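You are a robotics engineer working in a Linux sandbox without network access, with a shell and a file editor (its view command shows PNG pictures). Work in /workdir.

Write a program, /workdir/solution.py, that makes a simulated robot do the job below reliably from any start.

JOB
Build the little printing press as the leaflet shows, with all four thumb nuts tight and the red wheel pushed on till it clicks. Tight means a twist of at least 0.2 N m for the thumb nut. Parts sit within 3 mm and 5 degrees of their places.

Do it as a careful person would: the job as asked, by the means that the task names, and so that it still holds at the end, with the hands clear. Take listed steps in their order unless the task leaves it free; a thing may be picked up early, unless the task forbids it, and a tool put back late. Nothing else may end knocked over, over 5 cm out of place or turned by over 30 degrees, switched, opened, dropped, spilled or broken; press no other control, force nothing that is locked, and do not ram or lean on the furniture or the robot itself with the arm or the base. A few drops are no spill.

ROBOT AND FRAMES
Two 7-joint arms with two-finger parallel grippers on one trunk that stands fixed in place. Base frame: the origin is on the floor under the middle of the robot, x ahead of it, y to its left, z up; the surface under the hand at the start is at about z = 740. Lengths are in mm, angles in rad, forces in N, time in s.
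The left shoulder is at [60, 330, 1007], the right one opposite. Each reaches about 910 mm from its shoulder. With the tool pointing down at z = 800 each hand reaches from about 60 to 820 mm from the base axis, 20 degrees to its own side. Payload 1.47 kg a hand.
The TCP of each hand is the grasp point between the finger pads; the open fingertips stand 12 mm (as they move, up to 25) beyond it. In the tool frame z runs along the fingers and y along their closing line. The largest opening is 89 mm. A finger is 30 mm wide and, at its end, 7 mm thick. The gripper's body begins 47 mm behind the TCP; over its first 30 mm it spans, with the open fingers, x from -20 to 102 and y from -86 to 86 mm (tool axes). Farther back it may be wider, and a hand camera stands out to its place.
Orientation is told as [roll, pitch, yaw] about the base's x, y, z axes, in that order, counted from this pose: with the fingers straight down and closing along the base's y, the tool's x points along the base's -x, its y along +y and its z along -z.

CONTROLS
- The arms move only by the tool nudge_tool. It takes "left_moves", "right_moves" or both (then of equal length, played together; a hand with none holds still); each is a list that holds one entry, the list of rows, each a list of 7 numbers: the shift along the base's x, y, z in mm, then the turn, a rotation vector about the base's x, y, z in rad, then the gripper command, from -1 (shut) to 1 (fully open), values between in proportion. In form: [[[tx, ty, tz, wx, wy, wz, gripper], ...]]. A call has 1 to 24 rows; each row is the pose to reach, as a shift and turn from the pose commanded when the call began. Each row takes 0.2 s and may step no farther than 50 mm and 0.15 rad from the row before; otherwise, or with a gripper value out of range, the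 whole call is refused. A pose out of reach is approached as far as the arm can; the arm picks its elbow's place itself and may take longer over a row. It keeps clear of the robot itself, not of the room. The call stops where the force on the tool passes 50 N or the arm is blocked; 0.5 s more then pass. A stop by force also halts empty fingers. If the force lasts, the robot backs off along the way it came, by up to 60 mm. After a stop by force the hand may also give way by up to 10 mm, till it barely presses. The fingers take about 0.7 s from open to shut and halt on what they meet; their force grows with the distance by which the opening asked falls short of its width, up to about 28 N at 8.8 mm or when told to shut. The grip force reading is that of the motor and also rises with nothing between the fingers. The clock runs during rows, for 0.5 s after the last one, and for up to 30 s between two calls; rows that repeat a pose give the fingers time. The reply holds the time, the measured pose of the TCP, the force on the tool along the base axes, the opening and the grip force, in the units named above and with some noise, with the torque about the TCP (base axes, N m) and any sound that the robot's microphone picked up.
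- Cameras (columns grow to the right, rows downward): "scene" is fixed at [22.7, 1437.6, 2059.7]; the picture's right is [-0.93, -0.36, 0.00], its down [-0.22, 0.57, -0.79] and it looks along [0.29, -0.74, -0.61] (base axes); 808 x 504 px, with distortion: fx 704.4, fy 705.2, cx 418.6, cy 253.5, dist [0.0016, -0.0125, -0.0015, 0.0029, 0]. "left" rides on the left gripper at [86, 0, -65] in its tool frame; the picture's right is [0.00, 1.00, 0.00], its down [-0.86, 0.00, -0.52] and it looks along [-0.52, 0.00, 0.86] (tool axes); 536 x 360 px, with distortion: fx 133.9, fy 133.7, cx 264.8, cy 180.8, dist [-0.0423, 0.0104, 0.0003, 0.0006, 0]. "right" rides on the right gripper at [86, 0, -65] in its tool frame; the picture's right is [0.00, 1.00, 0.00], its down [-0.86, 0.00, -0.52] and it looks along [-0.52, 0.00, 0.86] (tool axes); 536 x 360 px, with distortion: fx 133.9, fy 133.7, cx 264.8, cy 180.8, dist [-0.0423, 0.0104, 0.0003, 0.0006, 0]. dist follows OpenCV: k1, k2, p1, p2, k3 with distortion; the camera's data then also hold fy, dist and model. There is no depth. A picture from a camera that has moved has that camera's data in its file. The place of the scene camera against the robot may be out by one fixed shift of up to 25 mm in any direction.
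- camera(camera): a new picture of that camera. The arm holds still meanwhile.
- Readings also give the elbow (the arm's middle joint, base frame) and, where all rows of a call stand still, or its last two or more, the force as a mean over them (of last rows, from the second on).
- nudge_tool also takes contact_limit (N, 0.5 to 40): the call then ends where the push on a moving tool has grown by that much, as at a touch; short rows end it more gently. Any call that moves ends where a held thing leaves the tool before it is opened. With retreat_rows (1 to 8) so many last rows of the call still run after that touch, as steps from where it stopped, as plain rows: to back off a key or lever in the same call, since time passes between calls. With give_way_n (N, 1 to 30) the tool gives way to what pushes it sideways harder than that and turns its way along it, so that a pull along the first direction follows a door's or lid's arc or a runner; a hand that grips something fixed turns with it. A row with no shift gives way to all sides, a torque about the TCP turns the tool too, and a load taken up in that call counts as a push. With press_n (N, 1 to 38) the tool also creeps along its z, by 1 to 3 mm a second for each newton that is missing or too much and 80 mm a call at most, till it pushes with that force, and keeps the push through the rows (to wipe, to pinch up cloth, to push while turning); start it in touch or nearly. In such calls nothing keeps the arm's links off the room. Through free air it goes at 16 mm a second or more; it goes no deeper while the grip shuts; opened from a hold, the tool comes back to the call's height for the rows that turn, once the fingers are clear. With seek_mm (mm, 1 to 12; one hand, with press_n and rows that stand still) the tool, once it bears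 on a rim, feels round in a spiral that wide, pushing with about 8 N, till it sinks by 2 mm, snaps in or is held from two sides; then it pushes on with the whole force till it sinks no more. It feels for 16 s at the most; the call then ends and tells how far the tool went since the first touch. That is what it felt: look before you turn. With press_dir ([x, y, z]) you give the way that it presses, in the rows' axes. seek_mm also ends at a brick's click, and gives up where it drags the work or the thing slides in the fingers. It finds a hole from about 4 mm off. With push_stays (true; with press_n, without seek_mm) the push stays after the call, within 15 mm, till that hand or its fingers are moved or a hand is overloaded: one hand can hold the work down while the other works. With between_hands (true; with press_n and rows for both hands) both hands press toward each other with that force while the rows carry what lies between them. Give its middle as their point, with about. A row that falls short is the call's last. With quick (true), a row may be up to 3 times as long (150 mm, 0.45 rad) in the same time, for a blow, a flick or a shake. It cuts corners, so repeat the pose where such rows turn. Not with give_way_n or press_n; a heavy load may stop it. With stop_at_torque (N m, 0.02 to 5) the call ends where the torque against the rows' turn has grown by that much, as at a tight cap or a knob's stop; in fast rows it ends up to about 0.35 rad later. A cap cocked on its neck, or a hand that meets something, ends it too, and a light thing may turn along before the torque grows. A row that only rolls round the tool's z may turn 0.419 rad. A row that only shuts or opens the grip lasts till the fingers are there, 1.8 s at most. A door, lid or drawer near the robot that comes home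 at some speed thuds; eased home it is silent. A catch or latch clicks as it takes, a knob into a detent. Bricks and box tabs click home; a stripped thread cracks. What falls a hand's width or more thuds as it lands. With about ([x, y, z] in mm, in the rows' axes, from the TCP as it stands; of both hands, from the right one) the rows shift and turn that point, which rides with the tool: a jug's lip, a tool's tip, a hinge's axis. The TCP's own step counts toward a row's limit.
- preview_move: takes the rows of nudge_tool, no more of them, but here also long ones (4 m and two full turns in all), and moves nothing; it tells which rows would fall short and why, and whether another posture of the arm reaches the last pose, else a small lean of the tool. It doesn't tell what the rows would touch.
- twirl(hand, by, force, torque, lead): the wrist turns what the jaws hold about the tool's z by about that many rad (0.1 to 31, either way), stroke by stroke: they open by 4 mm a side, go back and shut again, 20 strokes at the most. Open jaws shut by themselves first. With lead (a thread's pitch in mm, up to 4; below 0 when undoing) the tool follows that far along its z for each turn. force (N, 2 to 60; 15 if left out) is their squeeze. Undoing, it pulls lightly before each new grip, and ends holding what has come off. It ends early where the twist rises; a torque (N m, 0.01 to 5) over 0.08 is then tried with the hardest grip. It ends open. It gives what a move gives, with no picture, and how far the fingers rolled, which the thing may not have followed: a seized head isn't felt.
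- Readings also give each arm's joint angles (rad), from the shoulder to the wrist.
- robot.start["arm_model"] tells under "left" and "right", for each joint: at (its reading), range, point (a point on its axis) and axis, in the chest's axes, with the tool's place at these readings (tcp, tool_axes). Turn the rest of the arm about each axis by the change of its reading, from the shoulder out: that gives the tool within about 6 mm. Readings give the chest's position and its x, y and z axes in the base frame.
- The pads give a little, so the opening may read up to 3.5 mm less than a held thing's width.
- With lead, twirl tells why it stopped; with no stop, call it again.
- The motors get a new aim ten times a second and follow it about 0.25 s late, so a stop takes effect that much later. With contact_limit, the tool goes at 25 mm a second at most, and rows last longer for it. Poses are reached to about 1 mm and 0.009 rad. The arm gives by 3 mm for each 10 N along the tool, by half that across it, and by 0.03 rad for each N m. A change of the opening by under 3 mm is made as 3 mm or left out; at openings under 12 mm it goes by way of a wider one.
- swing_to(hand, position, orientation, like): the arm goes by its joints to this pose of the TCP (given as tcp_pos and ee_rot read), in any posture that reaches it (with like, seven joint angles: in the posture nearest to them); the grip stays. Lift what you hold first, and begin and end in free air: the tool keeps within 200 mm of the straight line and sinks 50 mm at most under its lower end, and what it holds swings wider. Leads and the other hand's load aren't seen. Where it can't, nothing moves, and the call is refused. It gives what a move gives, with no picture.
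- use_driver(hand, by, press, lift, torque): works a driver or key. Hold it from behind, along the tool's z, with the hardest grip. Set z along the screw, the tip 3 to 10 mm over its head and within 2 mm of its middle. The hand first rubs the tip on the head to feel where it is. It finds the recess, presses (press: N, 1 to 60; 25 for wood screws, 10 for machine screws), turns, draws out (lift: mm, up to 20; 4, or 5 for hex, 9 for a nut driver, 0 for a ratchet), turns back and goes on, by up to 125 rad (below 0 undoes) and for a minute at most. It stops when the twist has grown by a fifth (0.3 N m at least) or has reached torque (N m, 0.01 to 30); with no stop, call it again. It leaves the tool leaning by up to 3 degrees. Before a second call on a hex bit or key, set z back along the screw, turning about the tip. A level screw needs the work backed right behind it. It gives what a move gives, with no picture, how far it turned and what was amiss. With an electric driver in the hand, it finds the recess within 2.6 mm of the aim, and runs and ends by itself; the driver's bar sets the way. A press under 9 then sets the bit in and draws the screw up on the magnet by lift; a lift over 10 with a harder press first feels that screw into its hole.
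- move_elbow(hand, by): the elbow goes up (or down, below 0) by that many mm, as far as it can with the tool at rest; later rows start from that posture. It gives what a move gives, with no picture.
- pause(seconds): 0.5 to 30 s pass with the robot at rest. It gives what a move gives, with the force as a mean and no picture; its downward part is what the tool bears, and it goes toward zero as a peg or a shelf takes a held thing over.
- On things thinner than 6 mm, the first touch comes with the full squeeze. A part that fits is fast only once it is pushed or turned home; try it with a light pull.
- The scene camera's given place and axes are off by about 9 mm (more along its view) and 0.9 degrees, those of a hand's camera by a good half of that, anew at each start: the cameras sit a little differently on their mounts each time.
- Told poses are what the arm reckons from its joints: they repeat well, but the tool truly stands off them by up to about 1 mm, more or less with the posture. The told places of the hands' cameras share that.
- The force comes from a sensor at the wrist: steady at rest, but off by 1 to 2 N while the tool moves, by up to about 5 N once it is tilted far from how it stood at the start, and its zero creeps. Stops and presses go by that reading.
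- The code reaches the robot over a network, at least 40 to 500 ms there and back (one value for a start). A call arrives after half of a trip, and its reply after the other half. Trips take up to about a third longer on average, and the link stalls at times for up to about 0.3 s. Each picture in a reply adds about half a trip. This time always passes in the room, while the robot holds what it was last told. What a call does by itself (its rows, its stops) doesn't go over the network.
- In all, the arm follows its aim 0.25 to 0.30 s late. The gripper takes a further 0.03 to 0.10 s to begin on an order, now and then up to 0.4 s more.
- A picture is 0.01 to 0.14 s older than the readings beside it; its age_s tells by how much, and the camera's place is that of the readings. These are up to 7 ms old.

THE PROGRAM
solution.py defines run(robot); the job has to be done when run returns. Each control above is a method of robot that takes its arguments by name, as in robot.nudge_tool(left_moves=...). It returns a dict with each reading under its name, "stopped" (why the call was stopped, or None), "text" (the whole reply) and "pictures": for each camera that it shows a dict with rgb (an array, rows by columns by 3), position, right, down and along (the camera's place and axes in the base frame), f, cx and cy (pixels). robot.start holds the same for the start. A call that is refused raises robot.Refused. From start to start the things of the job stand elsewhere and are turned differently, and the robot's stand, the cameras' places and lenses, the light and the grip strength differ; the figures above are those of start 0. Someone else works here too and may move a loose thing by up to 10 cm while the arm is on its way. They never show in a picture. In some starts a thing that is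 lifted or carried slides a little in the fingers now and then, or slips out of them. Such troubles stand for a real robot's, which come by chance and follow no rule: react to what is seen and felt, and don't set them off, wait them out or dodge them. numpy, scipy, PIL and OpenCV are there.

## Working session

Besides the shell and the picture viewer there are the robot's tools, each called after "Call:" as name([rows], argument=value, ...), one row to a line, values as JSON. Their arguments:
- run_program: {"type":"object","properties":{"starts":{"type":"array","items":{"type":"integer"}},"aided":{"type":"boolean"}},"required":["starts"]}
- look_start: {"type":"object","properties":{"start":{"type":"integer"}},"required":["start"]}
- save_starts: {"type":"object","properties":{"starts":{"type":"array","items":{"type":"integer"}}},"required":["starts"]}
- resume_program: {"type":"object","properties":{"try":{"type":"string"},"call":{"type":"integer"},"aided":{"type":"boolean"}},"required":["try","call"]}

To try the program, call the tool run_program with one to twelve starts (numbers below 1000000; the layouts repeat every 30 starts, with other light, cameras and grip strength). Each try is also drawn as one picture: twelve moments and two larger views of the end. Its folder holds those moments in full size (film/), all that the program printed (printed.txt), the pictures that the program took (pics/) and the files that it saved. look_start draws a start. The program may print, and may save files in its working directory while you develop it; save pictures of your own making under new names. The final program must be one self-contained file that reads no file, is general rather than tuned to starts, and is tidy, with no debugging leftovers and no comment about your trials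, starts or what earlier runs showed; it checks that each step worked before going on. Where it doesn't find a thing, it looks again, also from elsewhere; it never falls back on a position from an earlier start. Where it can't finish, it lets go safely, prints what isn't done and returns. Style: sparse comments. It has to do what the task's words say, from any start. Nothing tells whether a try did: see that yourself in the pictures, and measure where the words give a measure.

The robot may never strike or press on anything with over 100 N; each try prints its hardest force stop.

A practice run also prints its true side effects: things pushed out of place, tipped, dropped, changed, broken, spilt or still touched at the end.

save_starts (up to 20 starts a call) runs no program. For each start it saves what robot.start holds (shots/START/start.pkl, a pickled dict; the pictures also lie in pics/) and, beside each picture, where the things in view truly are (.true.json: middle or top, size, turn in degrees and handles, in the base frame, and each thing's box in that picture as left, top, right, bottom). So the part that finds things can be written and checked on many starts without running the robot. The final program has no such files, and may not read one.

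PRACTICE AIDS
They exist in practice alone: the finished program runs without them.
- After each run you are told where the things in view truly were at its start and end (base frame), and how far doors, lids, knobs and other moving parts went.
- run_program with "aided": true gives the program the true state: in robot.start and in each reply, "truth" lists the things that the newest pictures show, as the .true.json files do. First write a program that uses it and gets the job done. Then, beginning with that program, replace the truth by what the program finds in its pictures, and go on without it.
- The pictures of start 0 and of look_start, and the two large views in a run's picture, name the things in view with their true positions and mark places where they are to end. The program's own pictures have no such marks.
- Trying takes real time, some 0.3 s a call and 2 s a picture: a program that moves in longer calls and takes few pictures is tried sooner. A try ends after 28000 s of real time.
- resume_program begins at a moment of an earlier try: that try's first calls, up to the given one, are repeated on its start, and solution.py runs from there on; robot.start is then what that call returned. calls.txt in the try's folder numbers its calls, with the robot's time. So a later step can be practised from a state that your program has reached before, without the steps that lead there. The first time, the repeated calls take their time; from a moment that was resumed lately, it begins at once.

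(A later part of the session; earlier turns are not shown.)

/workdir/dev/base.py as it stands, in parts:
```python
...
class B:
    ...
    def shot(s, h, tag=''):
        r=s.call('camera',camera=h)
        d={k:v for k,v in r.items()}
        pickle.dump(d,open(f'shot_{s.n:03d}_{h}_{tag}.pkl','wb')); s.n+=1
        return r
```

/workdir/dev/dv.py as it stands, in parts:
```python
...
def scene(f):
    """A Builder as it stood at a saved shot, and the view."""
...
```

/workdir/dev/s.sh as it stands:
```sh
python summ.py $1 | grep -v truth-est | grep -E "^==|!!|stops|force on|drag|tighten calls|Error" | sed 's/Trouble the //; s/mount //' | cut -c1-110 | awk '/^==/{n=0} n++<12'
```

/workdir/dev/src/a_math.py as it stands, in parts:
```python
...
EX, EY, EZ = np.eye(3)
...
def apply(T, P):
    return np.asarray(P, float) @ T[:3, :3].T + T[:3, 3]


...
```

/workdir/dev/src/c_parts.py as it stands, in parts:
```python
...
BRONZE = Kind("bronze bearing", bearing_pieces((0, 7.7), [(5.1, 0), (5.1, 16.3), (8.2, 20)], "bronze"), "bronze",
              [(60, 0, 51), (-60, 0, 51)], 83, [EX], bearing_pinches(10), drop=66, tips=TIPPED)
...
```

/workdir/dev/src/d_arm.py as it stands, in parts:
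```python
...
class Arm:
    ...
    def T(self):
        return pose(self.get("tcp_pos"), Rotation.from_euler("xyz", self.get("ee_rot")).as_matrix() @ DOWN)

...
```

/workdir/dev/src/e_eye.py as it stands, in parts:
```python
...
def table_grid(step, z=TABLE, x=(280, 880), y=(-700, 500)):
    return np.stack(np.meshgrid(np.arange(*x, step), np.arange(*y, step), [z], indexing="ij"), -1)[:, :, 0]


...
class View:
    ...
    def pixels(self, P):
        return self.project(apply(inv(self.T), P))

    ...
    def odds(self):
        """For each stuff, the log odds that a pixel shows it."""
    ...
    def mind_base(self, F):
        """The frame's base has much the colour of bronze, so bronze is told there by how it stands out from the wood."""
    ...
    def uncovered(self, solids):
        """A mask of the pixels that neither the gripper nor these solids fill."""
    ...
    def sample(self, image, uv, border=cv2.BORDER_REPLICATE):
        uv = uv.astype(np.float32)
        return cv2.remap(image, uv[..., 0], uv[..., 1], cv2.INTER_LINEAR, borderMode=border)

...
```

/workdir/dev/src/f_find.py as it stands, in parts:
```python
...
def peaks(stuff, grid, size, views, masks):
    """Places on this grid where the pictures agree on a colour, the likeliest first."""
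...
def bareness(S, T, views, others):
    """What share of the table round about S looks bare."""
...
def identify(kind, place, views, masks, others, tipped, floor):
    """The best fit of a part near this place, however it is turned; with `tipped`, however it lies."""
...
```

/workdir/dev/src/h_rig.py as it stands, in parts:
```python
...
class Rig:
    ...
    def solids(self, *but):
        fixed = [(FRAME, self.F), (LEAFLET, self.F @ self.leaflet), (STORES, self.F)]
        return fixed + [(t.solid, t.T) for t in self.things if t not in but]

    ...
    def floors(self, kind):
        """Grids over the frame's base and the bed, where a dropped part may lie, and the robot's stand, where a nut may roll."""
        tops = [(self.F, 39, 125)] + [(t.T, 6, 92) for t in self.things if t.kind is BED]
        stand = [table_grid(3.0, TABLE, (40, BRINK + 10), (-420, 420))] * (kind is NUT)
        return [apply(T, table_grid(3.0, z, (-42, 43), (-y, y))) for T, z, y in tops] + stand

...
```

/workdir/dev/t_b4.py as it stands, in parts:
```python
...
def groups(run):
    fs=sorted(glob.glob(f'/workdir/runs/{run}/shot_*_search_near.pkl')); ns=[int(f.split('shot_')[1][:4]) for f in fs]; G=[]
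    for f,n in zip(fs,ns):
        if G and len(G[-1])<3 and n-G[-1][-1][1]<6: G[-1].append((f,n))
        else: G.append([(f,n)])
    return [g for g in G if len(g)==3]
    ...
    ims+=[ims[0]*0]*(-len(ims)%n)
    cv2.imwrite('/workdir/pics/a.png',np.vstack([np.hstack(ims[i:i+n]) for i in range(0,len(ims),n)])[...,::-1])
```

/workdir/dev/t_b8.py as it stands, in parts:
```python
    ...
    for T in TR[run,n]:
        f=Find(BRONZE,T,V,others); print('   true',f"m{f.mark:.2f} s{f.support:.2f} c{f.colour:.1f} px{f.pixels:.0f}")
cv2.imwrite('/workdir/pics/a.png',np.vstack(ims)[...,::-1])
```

Call:
run_program(starts=[1137,1098,1084,1100,1118,1122,1126,1129,1143,1111], aided=true)

```text
start 1137: the program ran to its end; ended at 432 s after 170 calls; force stops 0; side effects: none; picture: runs/044_start1137/film.png
truly, at the start (base frame, mm): bronze bearing middle [535.0, -93.0, 750.0], turned 49.0 degrees; white bearing middle [460.0, -436.0, 753.0], turned 123.0 degrees; black bridge middle [459.0, -15.0, 753.0], turned -150.0 degrees; bronze bearing middle [622.0, -288.0, 750.0], turned 117.0 degrees; white bearing middle [725.0, -286.0, 753.0], turned 133.0 degrees; black bridge middle [444.0, -277.0, 753.0], turned 11.0 degrees; drive roller middle [616.0, 148.0, 766.0], turned -116.0 degrees; dark top roller middle [662.0, 210.0, 768.0], turned -116.0 degrees; orange guide roller middle [691.0, 270.0, 757.0], turned -116.0 degrees; orange guide roller middle [713.0, 315.0, 757.0], turned -116.0 degrees; brown press bed middle [729.0, -450.0, 767.0], turned -46.0 degrees; thumb nut middle [469.0, -114.0, 747.0], turned -43.0 degrees; thumb nut middle [412.0, -133.0, 747.0], turned -112.0 degrees; thumb nut middle [554.0, 53.0, 747.0], turned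 0.0 degrees; thumb nut middle [541.0, 257.0, 747.0], turned 105.0 degrees; red hand wheel middle [765.0, 11.0, 798.0], turned -79.0 degrees
truly, at the end (base frame, mm): white bearing middle [460.0, -436.0, 753.0], turned 123.0 degrees; black bridge middle [459.0, -15.0, 753.0], turned -150.0 degrees; bronze bearing middle [590.0, -100.0, 801.0], turned -90.0 degrees; white bearing middle [725.0, -286.0, 753.0], turned 133.0 degrees; black bridge middle [444.0, -277.0, 753.0], turned 11.0 degrees; drive roller middle [616.0, 148.0, 766.0], turned -116.0 degrees; dark top roller middle [662.0, 210.0, 768.0], turned -116.0 degrees; orange guide roller middle [691.0, 270.0, 757.0], turned -116.0 degrees; orange guide roller middle [713.0, 315.0, 757.0], turned -116.0 degrees; brown press bed middle [729.0, -450.0, 767.0], turned -46.0 degrees; thumb nut middle [469.0, -114.0, 747.0], turned -43.0 degrees; thumb nut middle [412.0, -133.0, 747.0], turned -112.0 degrees; thumb nut middle [554.0, 53.0, 747.0], turned 0.0 degrees; thumb nut middle [541.0, 257.0, 747.0], turned 105.0 degrees; red hand wheel middle [765.0, 11.0, 798.0], turned -79.0 degrees; bed rest middle [680.0, -404.0, 748.0], turned -63.0 degrees

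start 1098: the program ran to its end; ended at 390 s after 162 calls; force stops 0; side effects: none; picture: runs/044_start1098/film.png
truly, at the start (base frame, mm): bronze bearing middle [606.0, -217.0, 750.0], turned -6.0 degrees; white bearing middle [454.0, -167.0, 753.0], turned 45.0 degrees; black bridge middle [793.0, -91.0, 753.0], turned -34.0 degrees; bronze bearing middle [506.0, -374.0, 750.0], turned 140.0 degrees; white bearing middle [485.0, -243.0, 753.0], turned 58.0 degrees; black bridge middle [471.0, -82.0, 753.0], turned 123.0 degrees; drive roller middle [662.0, 198.0, 766.0], turned -91.0 degrees; dark top roller middle [677.0, 273.0, 768.0], turned -91.0 degrees; orange guide roller middle [679.0, 340.0, 757.0], turned -91.0 degrees; orange guide roller middle [680.0, 390.0, 757.0], turned -91.0 degrees; brown press bed middle [750.0, -342.0, 767.0], turned 73.0 degrees; thumb nut middle [769.0, -3.0, 747.0], turned 40.0 degrees; thumb nut middle [464.0, 96.0, 747.0], turned -120.0 degrees; thumb nut middle [504.0, 417.0, 747.0], turned -116.0 degrees; red hand wheel middle [804.0, 208.0, 798.0], turned -90.0 degrees; roller rest middle [678.0, 288.0, 748.0], turned -91.0 degrees
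truly, at the end (base frame, mm): bronze bearing middle [590.0, 0.0, 801.0], turned 91.0 degrees; white bearing middle [454.0, -167.0, 753.0], turned 45.0 degrees; black bridge middle [793.0, -91.0, 753.0], turned -34.0 degrees; bronze bearing middle [710.0, 0.0, 801.0], turned -90.0 degrees; white bearing middle [485.0, -243.0, 753.0], turned 58.0 degrees; black bridge middle [471.0, -82.0, 753.0], turned 123.0 degrees; drive roller middle [662.0, 198.0, 766.0], turned -91.0 degrees; dark top roller middle [677.0, 273.0, 768.0], turned -91.0 degrees; orange guide roller middle [679.0, 340.0, 757.0], turned -91.0 degrees; orange guide roller middle [680.0, 390.0, 757.0], turned -91.0 degrees; brown press bed middle [750.0, -342.0, 767.0], turned 73.0 degrees; thumb nut middle [464.0, 96.0, 747.0], turned -120.0 degrees; thumb nut middle [504.0, 417.0, 747.0], turned -116.0 degrees; red hand wheel middle [804.0, 208.0, 798.0], turned -90.0 degrees

start 1084: the program ran to its end; ended at 391 s after 164 calls; force stops 0; side effects: none; picture: runs/044_start1084/film.png
truly, at the start (base frame, mm): bronze bearing middle [414.0, -6.0, 750.0], turned -87.0 degrees; black bridge middle [432.0, -318.0, 753.0], turned 94.0 degrees; bronze bearing middle [460.0, -34.0, 750.0], turned -63.0 degrees; white bearing middle [539.0, -257.0, 753.0], turned -122.0 degrees; black bridge middle [591.0, -201.0, 753.0], turned -92.0 degrees; drive roller middle [646.0, 185.0, 766.0], turned -75.0 degrees; dark top roller middle [640.0, 262.0, 768.0], turned -75.0 degrees; orange guide roller middle [622.0, 326.0, 757.0], turned -75.0 degrees; orange guide roller middle [609.0, 374.0, 757.0], turned -75.0 degrees; brown press bed middle [728.0, -261.0, 767.0],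 turned -89.0 degrees; thumb nut middle [783.0, 424.0, 747.0], turned 155.0 degrees; thumb nut middle [519.0, 55.0, 747.0], turned -87.0 degrees; thumb nut middle [502.0, 248.0, 747.0], turned 60.0 degrees; thumb nut middle [446.0, 199.0, 747.0], turned 48.0 degrees; red hand wheel middle [794.0, 80.0, 798.0], turned -93.0 degrees; roller rest middle [636.0, 276.0, 748.0], turned -75.0 degrees
truly, at the end (base frame, mm): bronze bearing middle [590.0, 0.0, 801.0], turned 90.0 degrees; white bearing middle [808.0, -47.0, 753.0], turned -114.0 degrees; black bridge middle [432.0, -318.0, 753.0], turned 94.0 degrees; bronze bearing middle [710.0, 0.0, 801.0], turned -90.0 degrees; white bearing middle [539.0, -257.0, 753.0], turned -122.0 degrees; black bridge middle [591.0, -201.0, 753.0], turned -92.0 degrees; drive roller middle [646.0, 185.0, 766.0], turned -75.0 degrees; dark top roller middle [640.0, 262.0, 768.0], turned -75.0 degrees; orange guide roller middle [622.0, 326.0, 757.0], turned -75.0 degrees; orange guide roller middle [609.0, 374.0, 757.0], turned -75.0 degrees; brown press bed middle [728.0, -261.0, 767.0], turned -89.0 degrees; thumb nut middle [783.0, 424.0, 747.0], turned 155.0 degrees; thumb nut middle [519.0, 55.0, 747.0], turned -87.0 degrees; thumb nut middle [502.0, 248.0, 747.0], turned 60.0 degrees; thumb nut middle [446.0, 199.0, 747.0], turned 48.0 degrees; red hand wheel middle [794.0, 80.0, 798.0], turned -93.0 degrees

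start 1100: the program ran to its end; ended at 391 s after 156 calls; force stops 0; side effects: none; picture: runs/044_start1100/film.png
truly, at the start (base frame, mm): bronze bearing middle [531.0, -24.0, 750.0], turned 171.0 degrees; white bearing middle [594.0, -368.0, 753.0], turned -91.0 degrees; black bridge middle [687.0, -560.0, 753.0], turned 103.0 degrees; bronze bearing middle [467.0, -221.0, 750.0], turned -16.0 degrees; white bearing middle [516.0, -169.0, 753.0], turned 87.0 degrees; black bridge middle [364.0, -340.0, 753.0], turned 117.0 degrees; drive roller middle [681.0, 105.0, 766.0], turned -92.0 degrees; dark top roller middle [697.0, 180.0, 768.0], turned -92.0 degrees; orange guide roller middle [699.0, 247.0, 757.0], turned -92.0 degrees; orange guide roller middle [701.0, 297.0, 757.0], turned -92.0 degrees; brown press bed middle [735.0, -350.0, 767.0], turned -84.0 degrees; thumb nut middle [431.0, -6.0, 747.0], turned -131.0 degrees; thumb nut middle [539.0, 107.0, 747.0], turned -92.0 degrees; thumb nut middle [526.0, -67.0, 747.0], turned -7.0 degrees; thumb nut middle [480.0, -10.0, 747.0], turned -174.0 degrees; red hand wheel middle [817.0, 52.0, 798.0], turned -102.0 degrees
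truly, at the end (base frame, mm): bronze bearing middle [710.0, -100.0, 801.0], turned -90.0 degrees; white bearing middle [594.0, -368.0, 753.0], turned -91.0 degrees; black bridge middle [687.0, -560.0, 753.0], turned 103.0 degrees; bronze bearing middle [590.0, -100.0, 801.0], turned 90.0 degrees; white bearing middle [516.0, -169.0, 753.0], turned 87.0 degrees; black bridge middle [364.0, -340.0, 753.0], turned 117.0 degrees; drive roller middle [681.0, 105.0, 766.0], turned -92.0 degrees; dark top roller middle [697.0, 180.0, 768.0], turned -92.0 degrees; orange guide roller middle [699.0, 247.0, 757.0], turned -92.0 degrees; orange guide roller middle [701.0, 297.0, 757.0], turned -92.0 degrees; brown press bed middle [735.0, -350.0, 767.0], turned -84.0 degrees; thumb nut middle [431.0, -6.0, 747.0], turned -131.0 degrees; thumb nut middle [539.0, 107.0, 747.0], turned -92.0 degrees; thumb nut middle [526.0, -67.0, 747.0], turned -7.0 degrees; thumb nut middle [480.0, -10.0, 747.0], turned -174.0 degrees; red hand wheel middle [817.0, 52.0, 798.0], turned -102.0 degrees

start 1118: the program ran to its end; ended at 294 s after 129 calls; force stops 0; side effects: none; picture: runs/044_start1118/film.png
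truly, at the start (base frame, mm): bronze bearing middle [606.0, -368.0, 750.0], turned -107.0 degrees; white bearing middle [426.0, -305.0, 753.0], turned -125.0 degrees; black bridge middle [502.0, -524.0, 753.0], turned 148.0 degrees; bronze bearing middle [491.0, -87.0, 750.0], turned -137.0 degrees; white bearing middle [551.0, -607.0, 753.0], turned -58.0 degrees; black bridge middle [638.0, -594.0, 753.0], turned 80.0 degrees; drive roller middle [654.0, 96.0, 766.0], turned -101.0 degrees; dark top roller middle [682.0, 167.0, 768.0], turned -101.0 degrees; orange guide roller middle [695.0, 232.0, 757.0], turned -101.0 degrees; orange guide roller middle [704.0, 282.0, 757.0], turned -101.0 degrees; brown press bed middle [728.0, -390.0, 767.0], turned -84.0 degrees; thumb nut middle [416.0, 42.0, 747.0], turned 10.0 degrees; thumb nut middle [878.0, 169.0, 747.0], turned -93.0 degrees; thumb nut middle [539.0, -21.0, 747.0], turned -6.0 degrees; thumb nut middle [566.0, 198.0, 747.0], turned 117.0 degrees; red hand wheel middle [795.0, 7.0, 798.0], turned -89.0 degrees
truly, at the end (base frame, mm): bronze bearing middle [710.0, -150.0, 801.0], turned -90.0 degrees; white bearing middle [426.0, -305.0, 753.0], turned -125.0 degrees; black bridge middle [502.0, -524.0, 753.0], turned 148.0 degrees; bronze bearing middle [590.0, -150.0, 801.0], turned -91.0 degrees; white bearing middle [551.0, -607.0, 753.0], turned -58.0 degrees; black bridge middle [638.0, -594.0, 753.0], turned 80.0 degrees; drive roller middle [654.0, 96.0, 766.0], turned -101.0 degrees; dark top roller middle [682.0, 167.0, 768.0], turned -101.0 degrees; orange guide roller middle [695.0, 232.0, 757.0], turned -101.0 degrees; orange guide roller middle [704.0, 282.0, 757.0], turned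 -101.0 degrees; brown press bed middle [728.0, -390.0, 767.0], turned -84.0 degrees; thumb nut middle [416.0, 42.0, 747.0], turned 10.0 degrees; thumb nut middle [878.0, 169.0, 747.0], turned -93.0 degrees; thumb nut middle [539.0, -21.0, 747.0], turned -6.0 degrees; thumb nut middle [566.0, 198.0, 747.0], turned 117.0 degrees; red hand wheel middle [795.0, 7.0, 798.0], turned -89.0 degrees

start 1122: the program ran to its end; ended at 476 s after 183 calls; force stops 0; side effects: none; picture: runs/044_start1122/film.png
truly, at the start (base frame, mm): bronze bearing middle [590.0, 3.0, 750.0], turned -97.0 degrees; white bearing middle [679.0, -272.0, 753.0], turned -133.0 degrees; black bridge middle [539.0, -347.0, 753.0], turned 179.0 degrees; bronze bearing middle [622.0, -251.0, 750.0], turned -90.0 degrees; white bearing middle [508.0, -283.0, 753.0], turned 104.0 degrees; black bridge middle [656.0, -442.0, 753.0], turned -78.0 degrees; drive roller middle [735.0, 116.0, 766.0], turned -57.0 degrees; dark top roller middle [705.0, 186.0, 768.0], turned -57.0 degrees; orange guide roller middle [668.0, 243.0, 757.0], turned -57.0 degrees; orange guide roller middle [641.0, 284.0, 757.0], turned -57.0 degrees; brown press bed middle [809.0, -398.0, 767.0], turned -90.0 degrees; thumb nut middle [577.0, -118.0, 747.0], turned -11.0 degrees; thumb nut middle [524.0, -141.0, 747.0], turned 65.0 degrees; thumb nut middle [519.0, 12.0, 747.0], turned 133.0 degrees; thumb nut middle [458.0, 97.0, 747.0], turned 99.0 degrees; red hand wheel middle [875.0, 125.0, 798.0], turned -111.0 degrees
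truly, at the end (base frame, mm): bronze bearing middle [640.0, -100.0, 801.0], turned -90.0 degrees; white bearing middle [679.0, -272.0, 753.0], turned -133.0 degrees; black bridge middle [539.0, -347.0, 753.0], turned 179.0 degrees; bronze bearing middle [760.0, -100.0, 801.0], turned 91.0 degrees; white bearing middle [508.0, -283.0, 753.0], turned 104.0 degrees; black bridge middle [656.0, -442.0, 753.0], turned -78.0 degrees; drive roller middle [735.0, 116.0, 766.0], turned -57.0 degrees; dark top roller middle [705.0, 186.0, 768.0], turned -57.0 degrees; orange guide roller middle [668.0, 243.0, 757.0], turned -57.0 degrees; orange guide roller middle [641.0, 284.0, 757.0], turned -57.0 degrees; brown press bed middle [809.0, -398.0, 767.0], turned -90.0 degrees; thumb nut middle [577.0, -118.0, 747.0], turned -11.0 degrees; thumb nut middle [524.0, -141.0, 747.0], turned 65.0 degrees; thumb nut middle [519.0, 12.0, 747.0], turned 133.0 degrees; thumb nut middle [458.0, 97.0, 747.0], turned 99.0 degrees; red hand wheel middle [875.0, 125.0, 798.0], turned -111.0 degrees

start 1126: the program ran to its end; ended at 508 s after 215 calls; force stops 0; side effects: none; picture: runs/044_start1126/film.png
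truly, at the start (base frame, mm): bronze bearing middle [623.0, -98.0, 750.0], turned 58.0 degrees; white bearing middle [483.0, -164.0, 753.0], turned -9.0 degrees; black bridge middle [480.0, -31.0, 753.0], turned -164.0 degrees; bronze bearing middle [489.0, -224.0, 750.0], turned 157.0 degrees; white bearing middle [595.0, -191.0, 753.0], turned -112.0 degrees; black bridge middle [560.0, -378.0, 753.0], turned 68.0 degrees; drive roller middle [654.0, 287.0, 766.0], turned -73.0 degrees; dark top roller middle [646.0, 363.0, 768.0], turned -73.0 degrees; orange guide roller middle [626.0, 427.0, 757.0], turned -73.0 degrees; orange guide roller middle [612.0, 475.0, 757.0], turned -73.0 degrees; brown press bed middle [736.0, -225.0, 763.0], turned -77.0 degrees; thumb nut middle [508.0, 106.0, 747.0], turned -112.0 degrees; thumb nut middle [791.0, 120.0, 747.0], turned 158.0 degrees; thumb nut middle [760.0, 504.0, 747.0], turned 115.0 degrees; thumb nut middle [511.0, 413.0, 747.0], turned 61.0 degrees; red hand wheel middle [794.0, 252.0, 798.0], turned -110.0 degrees
truly, at the end (base frame, mm): bronze bearing middle [590.0, 100.0, 801.0], turned -90.0 degrees; white bearing middle [483.0, -164.0, 753.0], turned -9.0 degrees; black bridge middle [480.0, -31.0, 753.0], turned -164.0 degrees; bronze bearing middle [710.0, 100.0, 801.0], turned 90.0 degrees; white bearing middle [595.0, -191.0, 753.0], turned -112.0 degrees; black bridge middle [560.0, -378.0, 753.0], turned 68.0 degrees; drive roller middle [654.0, 287.0, 766.0], turned -73.0 degrees; dark top roller middle [646.0, 363.0, 768.0], turned -73.0 degrees; orange guide roller middle [626.0, 427.0, 757.0], turned -73.0 degrees; orange guide roller middle [612.0, 475.0, 757.0], turned -73.0 degrees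; brown press bed middle [736.0, -225.0, 763.0], turned -77.0 degrees; thumb nut middle [508.0, 106.0, 747.0], turned -112.0 degrees; thumb nut middle [791.0, 120.0, 747.0], turned 158.0 degrees; thumb nut middle [760.0, 504.0, 747.0], turned 115.0 degrees; thumb nut middle [511.0, 413.0, 747.0], turned 61.0 degrees; red hand wheel middle [794.0, 252.0, 798.0], turned -110.0 degrees

start 1129: the program ran to its end; ended at 145 s after 65 calls; force stops 0; side effects: none; picture: runs/044_start1129/film.png
truly, at the start (base frame, mm): bronze bearing middle [533.0, -229.0, 750.0], turned 31.0 degrees; white bearing middle [583.0, -161.0, 753.0], turned 17.0 degrees; black bridge middle [530.0, -65.0, 753.0], turned 81.0 degrees; bronze bearing middle [632.0, -233.0, 750.0], turned 59.0 degrees; white bearing middle [550.0, -488.0, 753.0], turned -8.0 degrees; black bridge middle [510.0, -378.0, 753.0], turned 56.0 degrees; drive roller middle [629.0, 169.0, 766.0], turned -94.0 degrees; dark top roller middle [649.0, 242.0, 768.0], turned -94.0 degrees; orange guide roller middle [654.0, 309.0, 757.0], turned -94.0 degrees; orange guide roller middle [658.0, 359.0, 757.0], turned -94.0 degrees; brown press bed middle [785.0, -346.0, 767.0], turned -88.0 degrees; thumb nut middle [495.0, 262.0, 747.0], turned 34.0 degrees; thumb nut middle [565.0, 42.0, 747.0], turned -21.0 degrees; thumb nut middle [777.0, 316.0, 747.0], turned 127.0 degrees; thumb nut middle [544.0, 289.0, 747.0], turned -20.0 degrees; red hand wheel middle [812.0, 54.0, 798.0], turned -87.0 degrees
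truly, at the end (base frame, mm): bronze bearing middle [760.0, -50.0, 801.0], turned 90.0 degrees; white bearing middle [583.0, -161.0, 753.0], turned 17.0 degrees; black bridge middle [530.0, -65.0, 753.0], turned 81.0 degrees; bronze bearing middle [735.0, -16.0, 790.0], turned -77.0 degrees; white bearing middle [550.0, -488.0, 753.0], turned -8.0 degrees; black bridge middle [510.0, -378.0, 753.0], turned 56.0 degrees; drive roller middle [629.0, 169.0, 766.0], turned -94.0 degrees; dark top roller middle [649.0, 242.0, 768.0], turned -94.0 degrees; orange guide roller middle [654.0, 309.0, 757.0], turned -94.0 degrees; orange guide roller middle [658.0, 359.0, 757.0], turned -94.0 degrees; brown press bed middle [785.0, -346.0, 767.0], turned -88.0 degrees; thumb nut middle [495.0, 262.0, 747.0], turned 34.0 degrees; thumb nut middle [565.0, 42.0, 747.0], turned -21.0 degrees; thumb nut middle [777.0, 316.0, 747.0], turned 127.0 degrees; thumb nut middle [544.0, 289.0, 747.0], turned -20.0 degrees; red hand wheel middle [812.0, 54.0, 798.0], turned -87.0 degrees
Not finished: 'NoneType' object has no attribute 'arm'.
Not done: bronze bearing 2, drive roller 1, guide roller 1, guide roller 2, bed 1, top roller 1, white bearing 1, white bearing 2, bridge 1, bridge 2, thumb nut 1, thumb nut 2, thumb nut 3, thumb nut 4, wheel 1

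start 1143: the program ran to its end; ended at 415 s after 197 calls; force stops 0; side effects: none; picture: runs/044_start1143/film.png
truly, at the start (base frame, mm): bronze bearing middle [542.0, -218.0, 750.0], turned -16.0 degrees; white bearing middle [533.0, -322.0, 753.0], turned 101.0 degrees; black bridge middle [459.0, -202.0, 753.0], turned 136.0 degrees; bronze bearing middle [400.0, -35.0, 750.0], turned 135.0 degrees; white bearing middle [345.0, -299.0, 753.0], turned 137.0 degrees; black bridge middle [537.0, -475.0, 753.0], turned -96.0 degrees; drive roller middle [653.0, 111.0, 766.0], turned -96.0 degrees; dark top roller middle [675.0, 185.0, 768.0], turned -96.0 degrees; orange guide roller middle [682.0, 251.0, 757.0], turned -96.0 degrees; orange guide roller middle [687.0, 301.0, 757.0], turned -96.0 degrees; brown press bed middle [692.0, -329.0, 765.0], turned -168.0 degrees; thumb nut middle [786.0, -109.0, 747.0], turned 160.0 degrees; thumb nut middle [484.0, 28.0, 747.0], turned 85.0 degrees; thumb nut middle [449.0, -114.0, 747.0], turned 141.0 degrees; thumb nut middle [475.0, 109.0, 747.0], turned 60.0 degrees; red hand wheel middle [813.0, 112.0, 798.0], turned -72.0 degrees
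truly, at the end (base frame, mm): bronze bearing middle [542.0, -218.0, 750.0], turned -16.0 degrees; white bearing middle [533.0, -322.0, 753.0], turned 101.0 degrees; black bridge middle [459.0, -202.0, 753.0], turned 136.0 degrees; bronze bearing middle [650.0, -18.0, 789.0], turned -180.0 degrees; white bearing middle [345.0, -299.0, 753.0], turned 137.0 degrees; black bridge middle [537.0, -475.0, 753.0], turned -96.0 degrees; drive roller middle [653.0, 111.0, 766.0], turned -96.0 degrees; dark top roller middle [675.0, 185.0, 768.0], turned -96.0 degrees; orange guide roller middle [682.0, 251.0, 757.0], turned -96.0 degrees; orange guide roller middle [687.0, 301.0, 757.0], turned -96.0 degrees; brown press bed middle [692.0, -329.0, 765.0], turned -168.0 degrees; thumb nut middle [786.0, -109.0, 747.0], turned 160.0 degrees; thumb nut middle [484.0, 28.0, 747.0], turned 85.0 degrees; thumb nut middle [449.0, -114.0, 747.0], turned 141.0 degrees; thumb nut middle [475.0, 109.0, 747.0], turned 60.0 degrees; red hand wheel middle [813.0, 112.0, 798.0], turned -72.0 degrees
Not finished: no bronze bearing was found.
Not done: bronze bearing 1, bronze bearing 2, drive roller 1, guide roller 1, guide roller 2, bed 1, top roller 1, white bearing 1, white bearing 2, bridge 1, bridge 2, thumb nut 1, thumb nut 2, thumb nut 3, thumb nut 4, wheel 1

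start 1111: the program ran to its end; ended at 849 s after 339 calls; force stops 0; side effects: none; picture: runs/044_start1111/film.png
truly, at the start (base frame, mm): bronze bearing middle [447.0, -208.0, 750.0], turned 69.0 degrees; white bearing middle [791.0, -156.0, 753.0], turned -148.0 degrees; black bridge middle [392.0, -324.0, 753.0], turned -103.0 degrees; bronze bearing middle [765.0, -335.0, 750.0], turned 96.0 degrees; white bearing middle [517.0, -457.0, 753.0], turned -74.0 degrees; black bridge middle [436.0, -523.0, 753.0], turned -34.0 degrees; drive roller middle [645.0, 53.0, 766.0], turned -97.0 degrees; dark top roller middle [669.0, 126.0, 768.0], turned -97.0 degrees; orange guide roller middle [677.0, 192.0, 757.0], turned -97.0 degrees; orange guide roller middle [684.0, 242.0, 757.0], turned -97.0 degrees; brown press bed middle [747.0, -503.0, 767.0], turned -82.0 degrees; thumb nut middle [518.0, -133.0, 747.0], turned -49.0 degrees; thumb nut middle [408.0, 107.0, 747.0], turned 10.0 degrees; thumb nut middle [466.0, 255.0, 747.0], turned -16.0 degrees; red hand wheel middle [805.0, 56.0, 798.0], turned -67.0 degrees
truly, at the end (base frame, mm): bronze bearing middle [710.0, -150.0, 801.0], turned -91.0 degrees; white bearing middle [791.0, -156.0, 753.0], turned -148.0 degrees; black bridge middle [392.0, -324.0, 753.0], turned -103.0 degrees; bronze bearing middle [590.0, -150.0, 801.0], turned -90.0 degrees; white bearing middle [517.0, -457.0, 753.0], turned -74.0 degrees; black bridge middle [436.0, -523.0, 753.0], turned -34.0 degrees; drive roller middle [645.0, 53.0, 766.0], turned -97.0 degrees; dark top roller middle [669.0, 126.0, 768.0], turned -97.0 degrees; orange guide roller middle [677.0, 192.0, 757.0],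 turned -97.0 degrees; orange guide roller middle [684.0, 242.0, 757.0], turned -97.0 degrees; brown press bed middle [747.0, -503.0, 767.0], turned -82.0 degrees; thumb nut middle [518.0, -133.0, 747.0], turned -49.0 degrees; thumb nut middle [408.0, 107.0, 747.0], turned 10.0 degrees; thumb nut middle [466.0, 255.0, 747.0], turned -16.0 degrees; red hand wheel middle [805.0, 56.0, 798.0], turned -67.0 degrees; bed rest middle [696.0, -484.0, 748.0], turned -60.0 degrees
```

```bash
cd /workdir/dev; for s in 1143 1111; do echo == $s; grep -vE "creep|examine|swing|frame \[|load 0|gauge|set_in|  take" ../runs/044_start$s/log.txt | sed -e "s/bronze bearing/bz/g" -e "s/'white bearing[^']*'//g" -e "s/'thumb[^']*'//g" -e "s/'bridge[^']*'//g" -e "s/'[a-z]* roller[^']*'//g" -e "s/truth-est/te/g" | cut -c1-170 | head -75; done
```

```text
== 1143
   0      0 survey
  27     47   F [650.12 -98.76 740.  ] 0.05 [221. -30.] 16 things []
  27     47 take <left bz@[400. -34. 750.] w18.7 gap43 d43 [ -0.  -0. 137.]->[ -0.  -0. 137.]>
  35     77   held gap 18.9 te [-1.1 -1.4 27.9]
  38     85 .. nudge_tool stop= None heard= thud  [('left', array([606., -99., 934.]), array([-1.,  0.,  0.]))]
  38     85 DROP [ 606. -100.  913.]
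  38     85 forget bz@[ 606. -100.  913.]
  38     85 search_near [ 606. -100.]
  45     99   near [ 606. -100.] ['bz@[682. -70. 788.] lie90 te [-0.5 -1.1  0.7]'] missing []
  45     99 TRUE [([542.0, -218.0, 750.0], 0), ([681.0, -71.0, 789.0], 90)]
  45     99 mount bz 0
  45     99   shift
  45     99   make_room bz@[682. -70. 788.]
  45     99   drag bz@[682. -70. 788.]
  45     99     drag plan <right bz@[682. -70. 788.] w25.0 gap49 d0 [ -0. -10. 180.]->[ -0. -10. 180.]> [-30.    51.96   0.  ]
  54    131     forget bz@[651. -18. 788.]
  54    131     search_near [651. -18.]
  63    145       near [651. -18.] [] missing ['bz']
  63    145   search
 120    253     search_near [240. 130.]
 130    280       near [240. 130.] [] missing ['bz']
 130    280     search_near [ 240. -130.]
 140    300       near [ 240. -130.] [] missing ['bz']
 196    401     searched False
 196    401   !! Stuck no bz was found
 197    415 end; cpu 76 MB 422
== 1111
   0      0 survey
  27     49   F [ 650.63 -149.53  739.96] 0.0 [221. -33.] 16 things []
  27     49 take <left bz@[ 448. -208.  750.] w18.7 gap43 d43 [  -0.   -0. -111.]->[  -0.   -0. -111.]>
  35     82   held gap 18.9 te [ 0.6 -0.5 28.3]
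  39     94 .. nudge_tool stop= None heard= thud  [('left', array([ 592., -115.,  925.]), array([ 0., -1.,  0.]))]
  39     94 DROP [ 592. -115.  903.]
  39     94 forget bz@[ 592. -115.  903.]
  39     94 search_near [ 592. -115.]
  46    110   forget bz@[ 664. -267.  788.]
  46    110   near [ 592. -115.] [] missing ['bz']
  46    110 search_near [ 664. -267.]
  52    128   near [ 664. -267.] ['bz@[ 664. -267.  789.] lie90 te [-0.7 -0.3  0.3]'] missing []
  52    128 TRUE [([663.0, -267.0, 789.0], 90), ([765.0, -335.0, 750.0], 0)]
  52    128 mount bz 0
  52    128   shift
  58    152       held gap 35.3 te [ 0.4 -0.3 28.2]
  58    152     set_down right 6.0
  58    152       !! Trouble there is no free way
  58    152 put_back right
  58    152   set_down right
  64    163     forget bz@[ 664. -267.  788.]
  64    163 search_near [ 664. -267.]
  71    178   near [ 664. -267.] ['bz@[ 664. -267.  789.] lie90 te [-0.5 -0.3  0.4]'] missing []
  71    178 mount bz 0
  71    178   shift
  77    202       held gap 35.3 te [-0.3 -0.5 27.9]
  77    202     set_down right 6.0
  77    202       !! Trouble there is no free way
  77    202 put_back right
  77    202   set_down right
  83    213     forget bz@[ 664. -266.  788.]
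  83    213 search_near [ 664. -266.]
  90    228   near [ 664. -266.] ['bz@[ 664. -266.  789.] lie90 te [-0.3 -0.7  0.4]'] missing []
  90    228 mount bz 0
  90    228   shift
  96    252       held gap 35.3 te [ 0.1 -0.7 29. ]
  96    252     set_down right 6.0
  96    252       !! Trouble there is no free way
  96    252 put_back right
  96    252   set_down right
 102    264     forget bz@[ 665. -266.  788.]
 102    264 search_near [ 665. -266.]
 109    280   near [ 665. -266.] ['bz@[ 665. -266.  789.] lie90 te [-0.1 -0.3  0.4]'] missing []
 109    280 mount bz 0
 109    280   shift
 115    302       held gap 35.3 te [-0.1 -0.4 29.1]
 115    302     set_down right 6.0
 115    302       !! Trouble there is no free way
 115    302 put_back right
 115    302   set_down right
 121    313     forget bz@[ 665. -265.  788.]
 121    313 search_near [ 665. -265.]
 130    331   near [ 665. -265.] ['bz@[ 665. -265.  789.] lie90 te [-0.4  0.   0.4]'] missing []
 130    331 mount bz 0
 130    331   shift
 136    357       held gap 35.3 te [-0.2 -0.1 28. ]
 136    357     set_down right 6.0
 136    357       !! Trouble there is no free way
 136    357 put_back right
 136    357   set_down right
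 142    368     forget bz@[ 665. -265.  788.]
 142    368 search_near [ 665. -265.]
 149    384   near [ 665. -265.] ['bz@[ 666. -265.  789.] lie90 te [-0.7 -0.   0.4]'] missing []
 149    384 mount bz 0
 149    384   shift
 155    407       held gap 35.7 te [-0.2 -0.9 28.1]
 155    407     set_down right 6.0
 155    407       !! Trouble there is no free way
 155    407 put_back right
 155    407   set_down right
 161    418     forget bz@[ 666. -265.  788.]
 161    418 search_near [ 666. -265.]
 168    434   near [ 666. -265.] [, 'bz@[ 666. -265.  789.] lie90 te [-0.1 -0.7  0.4]'] missing []
 168    434 mount bz 0
 168    434   shift
```

```bash
cd /workdir/dev; export OMP_NUM_THREADS=1 OPENBLAS_NUM_THREADS=1; cat > t_b11.py <<'E'
from t_b4 import *
run='044_start1143'; ims=[]
for g in groups(run)[:2]:
    B,a,v=scene(g[0][0][len('/workdir/runs/'):]); V=[shot(f) for f,n in g]
    for v in V: v.mind_base(B.F)
    G=apply(B.F,table_grid(0.8,49,(-75,75),(-130,130)))
    ims.append(np.hstack([(np.clip(v.sample(v.rgb,v.pixels(G)),0,1)**0.7*255).astype(np.uint8) for v in V]+[np.repeat(np.clip(128+v.sample(v.odds['bronze'],v.pixels(G))*40,0,255).astype(np.uint8)[...,None],3,2) for v in V]))
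    others=B.solids(); floor=B.floors(BRONZE)[0]
    masks={v:v.uncovered([(S,T) for S,T in others if BRONZE.stuff in S.stuff]) for v in V}
    for p in itertools.islice(peaks('bronze',floor+EZ*10,20,V,masks.values()),3):
        f=identify(BRONZE,p,V,masks,others,True,39); print(g[0][1],p.round(),apply(f.T,BRONZE.solid.middle).round(),f.T[2,:3].round(1),f"m{f.mark:.2f} s{f.support:.2f} c{f.colour:.1f} px{f.pixels:.0f}",bareness(BRONZE.solid,f.T,f.views,others))
cv2.imwrite('/workdir/pics/a.png',np.vstack(ims)[...,::-1])
E
python t_b11.py; sed -n 75,240p src/d_arm.py; grep -E "take|set_down" ../runs/044_start1111/log.txt | cut -c1-160 | head -40
```

```text
41 [692. -65. 789.] [682. -70. 788.] [-1. -0. -0.] m0.14 s0.44 c1.2 px632 1.0
59 [644. -23. 789.] [650. -17. 788.] [-1. -0. -0.] m0.32 s0.52 c2.1 px755 1.0
            axes.append(R @ axis)
            pivots.append(R @ pivot + t)
            turn = rot(axis * angle)
            t, R = t + R @ (pivot - turn @ pivot), R @ turn
        return pose(t, R) @ self.tool, np.array(axes), np.array(pivots)

    def stretch(self, T):
        """How far the wrist would be from the shoulder."""
        back = T[..., :3, 3] - 246.8 * T[..., :3, 2] - self.shoulder
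        along = np.sum(back * T[..., :3, 2], -1)
        return np.hypot(along, np.sqrt(np.maximum(np.sum(back ** 2, -1) - along ** 2, 0)) - 76)

    def spans(self, tools):
        """Which of these tool poses are neither too far nor, as the hand rises from them, too near."""
        stretches = [self.stretch(shifted(tools, h * EZ)) for h in (0, 60, 120, 180)]
        return (stretches[0] <= REACH) & (np.min(stretches, 0) > 222)

    def aversion(self, tools):
        """A cost for tool poses like those at which something has failed."""
        return sum((0.6 * alike(tools, T, 0.4) * (np.linalg.norm(tools[:, :2, 3] - T[:2, 3], axis=1) < 60)
                    for T in self.shunned), np.zeros(len(tools)))

    def solve(self, q, T, free=1.0):
        """The least joint motion that brings the tool to T, as the robot would make it."""
        scale = vec(1e-3, 1e-3, 1e-3, 0.3, 0.3, 0.3)
        for _ in range(10):
            now, axes, pivots = self.chain(q)
            error = np.r_[T[:3, 3] - now[:3, 3], cv2.Rodrigues(T[:3, :3] @ now[:3, :3].T)[0][:, 0]] * scale
            if np.abs(error).max() < 5e-4:
                return q, np.linspace(pivots[4], pivots[3], 10)
            J = np.vstack([np.cross(axes, now[:3, 3] - pivots).T, axes.T]) * scale[:, None] * free
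            q = q + J.T @ np.linalg.solve(J @ J.T + 1e-5 * np.eye(6), error)
        return q, None

    def follow(self, q, poses, obstacles=()):
        """The joint angles after these poses, or None if the arm can't follow them."""
        low, high = np.minimum(self.limits[:, 0] + 0.07, self.q - 0.1), np.maximum(self.limits[:, 1] - 0.07, self.q + 0.1)
        for T in poses:
            q, forearm = self.solve(q, T)
            if forearm is None or np.any(q < low) or np.any(q > high) \
                    or not 250 < np.linalg.norm(forearm[0] - self.shoulder) < REACH + 3:
                return None
            lowest = forearm[:, 2].min() - TABLE
            if lowest < 80 or lowest < 300 and any(B.distance(apply(inv(TB), forearm), 80) < 70 for B, TB in obstacles):
                return None
        return q

    def upright(self, T, obstacles=()):
        """Joint angles for this pose with the elbow on top, or None."""
        s = stance(T)
        q = vec(np.arctan2(s[1] - self.shoulder[1], s[0] - self.shoulder[0]), 0.2, 0, 1.6, 0, 1.0, 0)
        seed, axes, _ = self.chain(q)
        q[6] = np.sign(axes[6, 2]) * wrap(s[5] - stance(seed)[5])
        a = stance(self.chain(q)[0])
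        s[5] = a[5] + wrap(s[5] - a[5])
        for share in (0.35, 0.7, 1.0):
            q, _ = self.solve(q, tool_pose(a + (s - a) * share), vec(1, 1, 0, 1, 1, 1, 1))
        q[6] = wrap(q[6])
        return self.follow(q, [T], obstacles)

    def reaches(self, poses, obstacles=()):
        """Whether the arm can stand at the first of these poses and go on through the others."""
        q = self.upright(poses[0], obstacles)
        end = None if q is None else self.follow(q, poses[1:], obstacles)
        return end is not None and max(abs(q[6]), abs(end[6])) < 2.85

    def raised(self, s, height):
        s = np.r_[s[:2], max(height, s[2]), s[3:]]
        for _ in range(40):
            if self.stretch(tool_pose(s)) <= REACH:
                break
            s[:2] -= 5 * unit(s[:2] - self.shoulder[:2])
        return s

    def climb(self, s, height):
        """Stances from s up to this height, as straight up as the arm's reach allows."""
        way = [self.raised(s, h) for h in np.linspace(s[2], height, 9)]
        straight = sum(np.all(w[:2] == s[:2]) for w in way)
        return [s] + [way[k] for k in sorted({max(straight - 1, 0), min(straight + 2, 8), 8})]

    def route(self, here, q, goal, room, obstacles):
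        """Poses that lead to `goal` with `room` to spare, and the joints there."""
        a, b = stance(here), stance(goal)
        turn = wrap(b[5] - a[5])
        ends = [(here[:3, 3], min(room(here), 3.5) - 1.5), (goal[:3, 3], np.clip(room(goal), 1, 3.5) - 1.5)]
        yaws = (a[5] + turn, a[5] + turn - np.copysign(2 * np.pi, turn))
        for (margin, slope), b[5] in itertools.product([(12, 0.3), (5, 0.05)], yaws):
            for rise in (None, 0, 30, 60, 100, 150, 210):
                height = max(a[2], b[2]) + (rise or 0)
                way = [a, b] if rise is None else self.climb(a, height) + self.climb(b, height)[::-1]
                if all(room(T) >= min([margin] + [r + slope * max(0, np.linalg.norm(T[:2, 3] - p[:2]) - 8) for p, r in ends])
                       for T in spread(way, margin / 36)):
                    poses = spread(way, min(margin / 12, 0.7 if self.load else 1.0))
                    after = self.follow(q, poses, obstacles)
                    if after is not None:
                        return poses, after
                    if rise:
                        break
        return None

    def drive(self, poses, room):
        """Follows a route, slowly and by touch where there is little room."""
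        narrow = [room(T) < 8 for T in (self.T, *poses)]
        for slow, leg in itertools.groupby(range(len(poses)), lambda k: narrow[k] or narrow[k + 1]):
            if not self.send([poses[k] for k in leg], **({"contact_limit": 15} if slow else {})):
                return False
        return True

    def send(self, poses, gaps=None, sprung=False, **mode):
        """Runs rows through these poses; False if they were cut short. A hand that is held up goes back.

        The rows count from where the tool is or, if it is `sprung` by what it bears on, from its last aim."""
        origin, done, idle = self.aim if sprung else self.T, 0, self.force
        gaps = np.broadcast_to(self.asked if gaps is None else gaps, len(poses))
        if poses and apart(origin, poses[0])[1] > 0.145:
            poses, gaps = [origin @ pose(R=rot(rotvec((inv(origin) @ poses[0])[:3, :3]) / 2)), *poses], [gaps[0], *gaps]
        while done < len(poses):
            count = sum(1 for _ in itertools.takewhile(lambda T: apart(T, origin)[1] < 2.6, poses[done:done + 24]))
            way = [origin, *poses[done:done + count]]
            reply = self.nudge(way, gaps[done:], **mode)
            origin, done = way[-1], done + count
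            if reply["stopped"] or "out of reach" in reply["text"]:
                return False
            if apart(self.T, origin)[0] > 5 and np.linalg.norm(self.force) > np.linalg.norm(idle) + 12:
                self.nudge(way[::-1], [self.asked] * count)
                self.shunned.append(origin)
                raise Trouble("the hand was held up")
        return True

    def nudge(self, way, gaps, **mode):
        rows = [np.r_[(T - way[0])[:3, 3], rotvec(T[:3, :3] @ way[0][:3, :3].T), np.clip(2 * gap / OPEN - 1, -1, 1)].tolist()
                for T, gap in zip(way[1:], gaps)]
        reply = self.rig.call("nudge_tool", **{f"{self.hand}_moves": [rows]}, **mode)
        self.aim, self.asked = self.T if reply["stopped"] else way[-1], float(gaps[len(rows) - 1])
        self.check_load()
        return reply

    def check_load(self):
        if self.load and abs(self.gap - self.load.width) > 3:
            raise Trouble(f"the {self.load.kind.name} slipped")

    def line(self, *goals, pace=0.6, hold=1, sprung=False, **mode):
        way = np.array([stance(T) for T in (self.aim if sprung else self.T, *goals)])
        way[:, 5] = np.unwrap(way[:, 5])
        return self.send(spread(way, pace) + [goals[-1]] * hold, sprung=sprung, **mode)

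    def creep(self, *goals, limit=4, sprung=False):
        """Goes slowly through these poses till something is touched; tells how far it stays off the last."""
        self.line(*goals, pace=0.06, sprung=sprung, contact_limit=limit)
        return apart(self.T, goals[-1])[0]

    def jaws(self, gap):
        self.load = None
        self.send([self.T], gap)

    def swing(self, T):
        """Goes to T by the joints, ending with the elbow on top; False if the robot finds no way."""
        try:
            self.rig.call("swing_to", hand=self.hand, position=T[:3, 3].tolist(), like=self.upright(T).tolist(),
                          orientation=Rotation.from_matrix(T[:3, :3] @ DOWN).as_euler("xyz").tolist())
        except Trouble:
            return False
        self.check_load()
        return True
  27     49 take <left bronze bearing@[ 448. -208.  750.] w18.7 gap43 d43 [  -0.   -0. -111.]->[  -0.   -0. -111.]>
  52    128     take <right bronze bearing@[ 664. -267.  789.] w34.5 gap50 d6 [ 44.  14. 156.]->[  29.  -47. -148.]>
  58    152     set_down right 6.0
  58    152   set_down right
  71    178     take <right bronze bearing@[ 664. -267.  789.] w34.5 gap50 d6 [ 42.   9. 154.]->[  32.  -51. -148.]>
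  77    202     set_down right 6.0
  77    202   set_down right
  90    228     take <right bronze bearing@[ 664. -266.  789.] w34.5 gap50 d6 [ 42.   9. 154.]->[  32.  -51. -148.]>
  96    252     set_down right 6.0
  96    252   set_down right
 109    280     take <right bronze bearing@[ 665. -266.  789.] w34.5 gap50 d6 [ 42.   9. 154.]->[  32.  -51. -148.]>
 115    302     set_down right 6.0
 115    302   set_down right
 130    331     take <right bronze bearing@[ 665. -265.  789.] w34.5 gap44 d6 [ 44.  14. 156.]->[  29.  -47. -148.]>
 136    357     set_down right 6.0
 136    357   set_down right
 149    384     take <right bronze bearing@[ 666. -265.  789.] w34.5 gap50 d6 [ 42.  10. 154.]->[  32.  -51. -148.]>
 155    407     set_down right 6.0
 155    407   set_down right
 168    434     take <right bronze bearing@[ 666. -265.  789.] w34.5 gap44 d6 [ 41.  11. 156.]->[  32.  -51. -148.]>
 174    456     set_down right 6.0
 174    456   set_down right
 187    483     take <right bronze bearing@[ 666. -265.  789.] w30.0 gap54 d0 [-11. -17. 147.]->[-11. -17. 147.]>
 193    506     set_down right 0.0
 206    534     take <right bronze bearing@[430.   2. 749.] w30.0 gap54 d10 [ 13.  21. 148.]->[  0. -65. 180.]>
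 212    550     set_down right 10.0
 225    578   take <right bronze bearing@[428.  -1. 750.] w18.7 gap43 d2 [ 0.  0. 85.]->[  0.  -0. -90.]>
 245    626 take <right bronze bearing@[ 765. -335.  750.] w18.7 gap43 d43 [ -0.   0. -84.]->[ -0.   0. -84.]>
 275    705     take <right bronze bearing@[ 645. -104.  788.] w30.0 gap40 d0 [  -0.   -0. -141.]->[  -0.   -0. -141.]>
 281    724     set_down right 0.0
 294    749     take <right bronze bearing@[431.   2. 749.] w30.0 gap54 d10 [ -16.   20. -141.]->[ -0. -65. 180.]>
 300    764     set_down right 10.0
 314    792   take <right bronze bearing@[427.   1. 750.] w18.7 gap43 d2 [  0.  -0. 103.]->[  0.  -0. -90.]>
```

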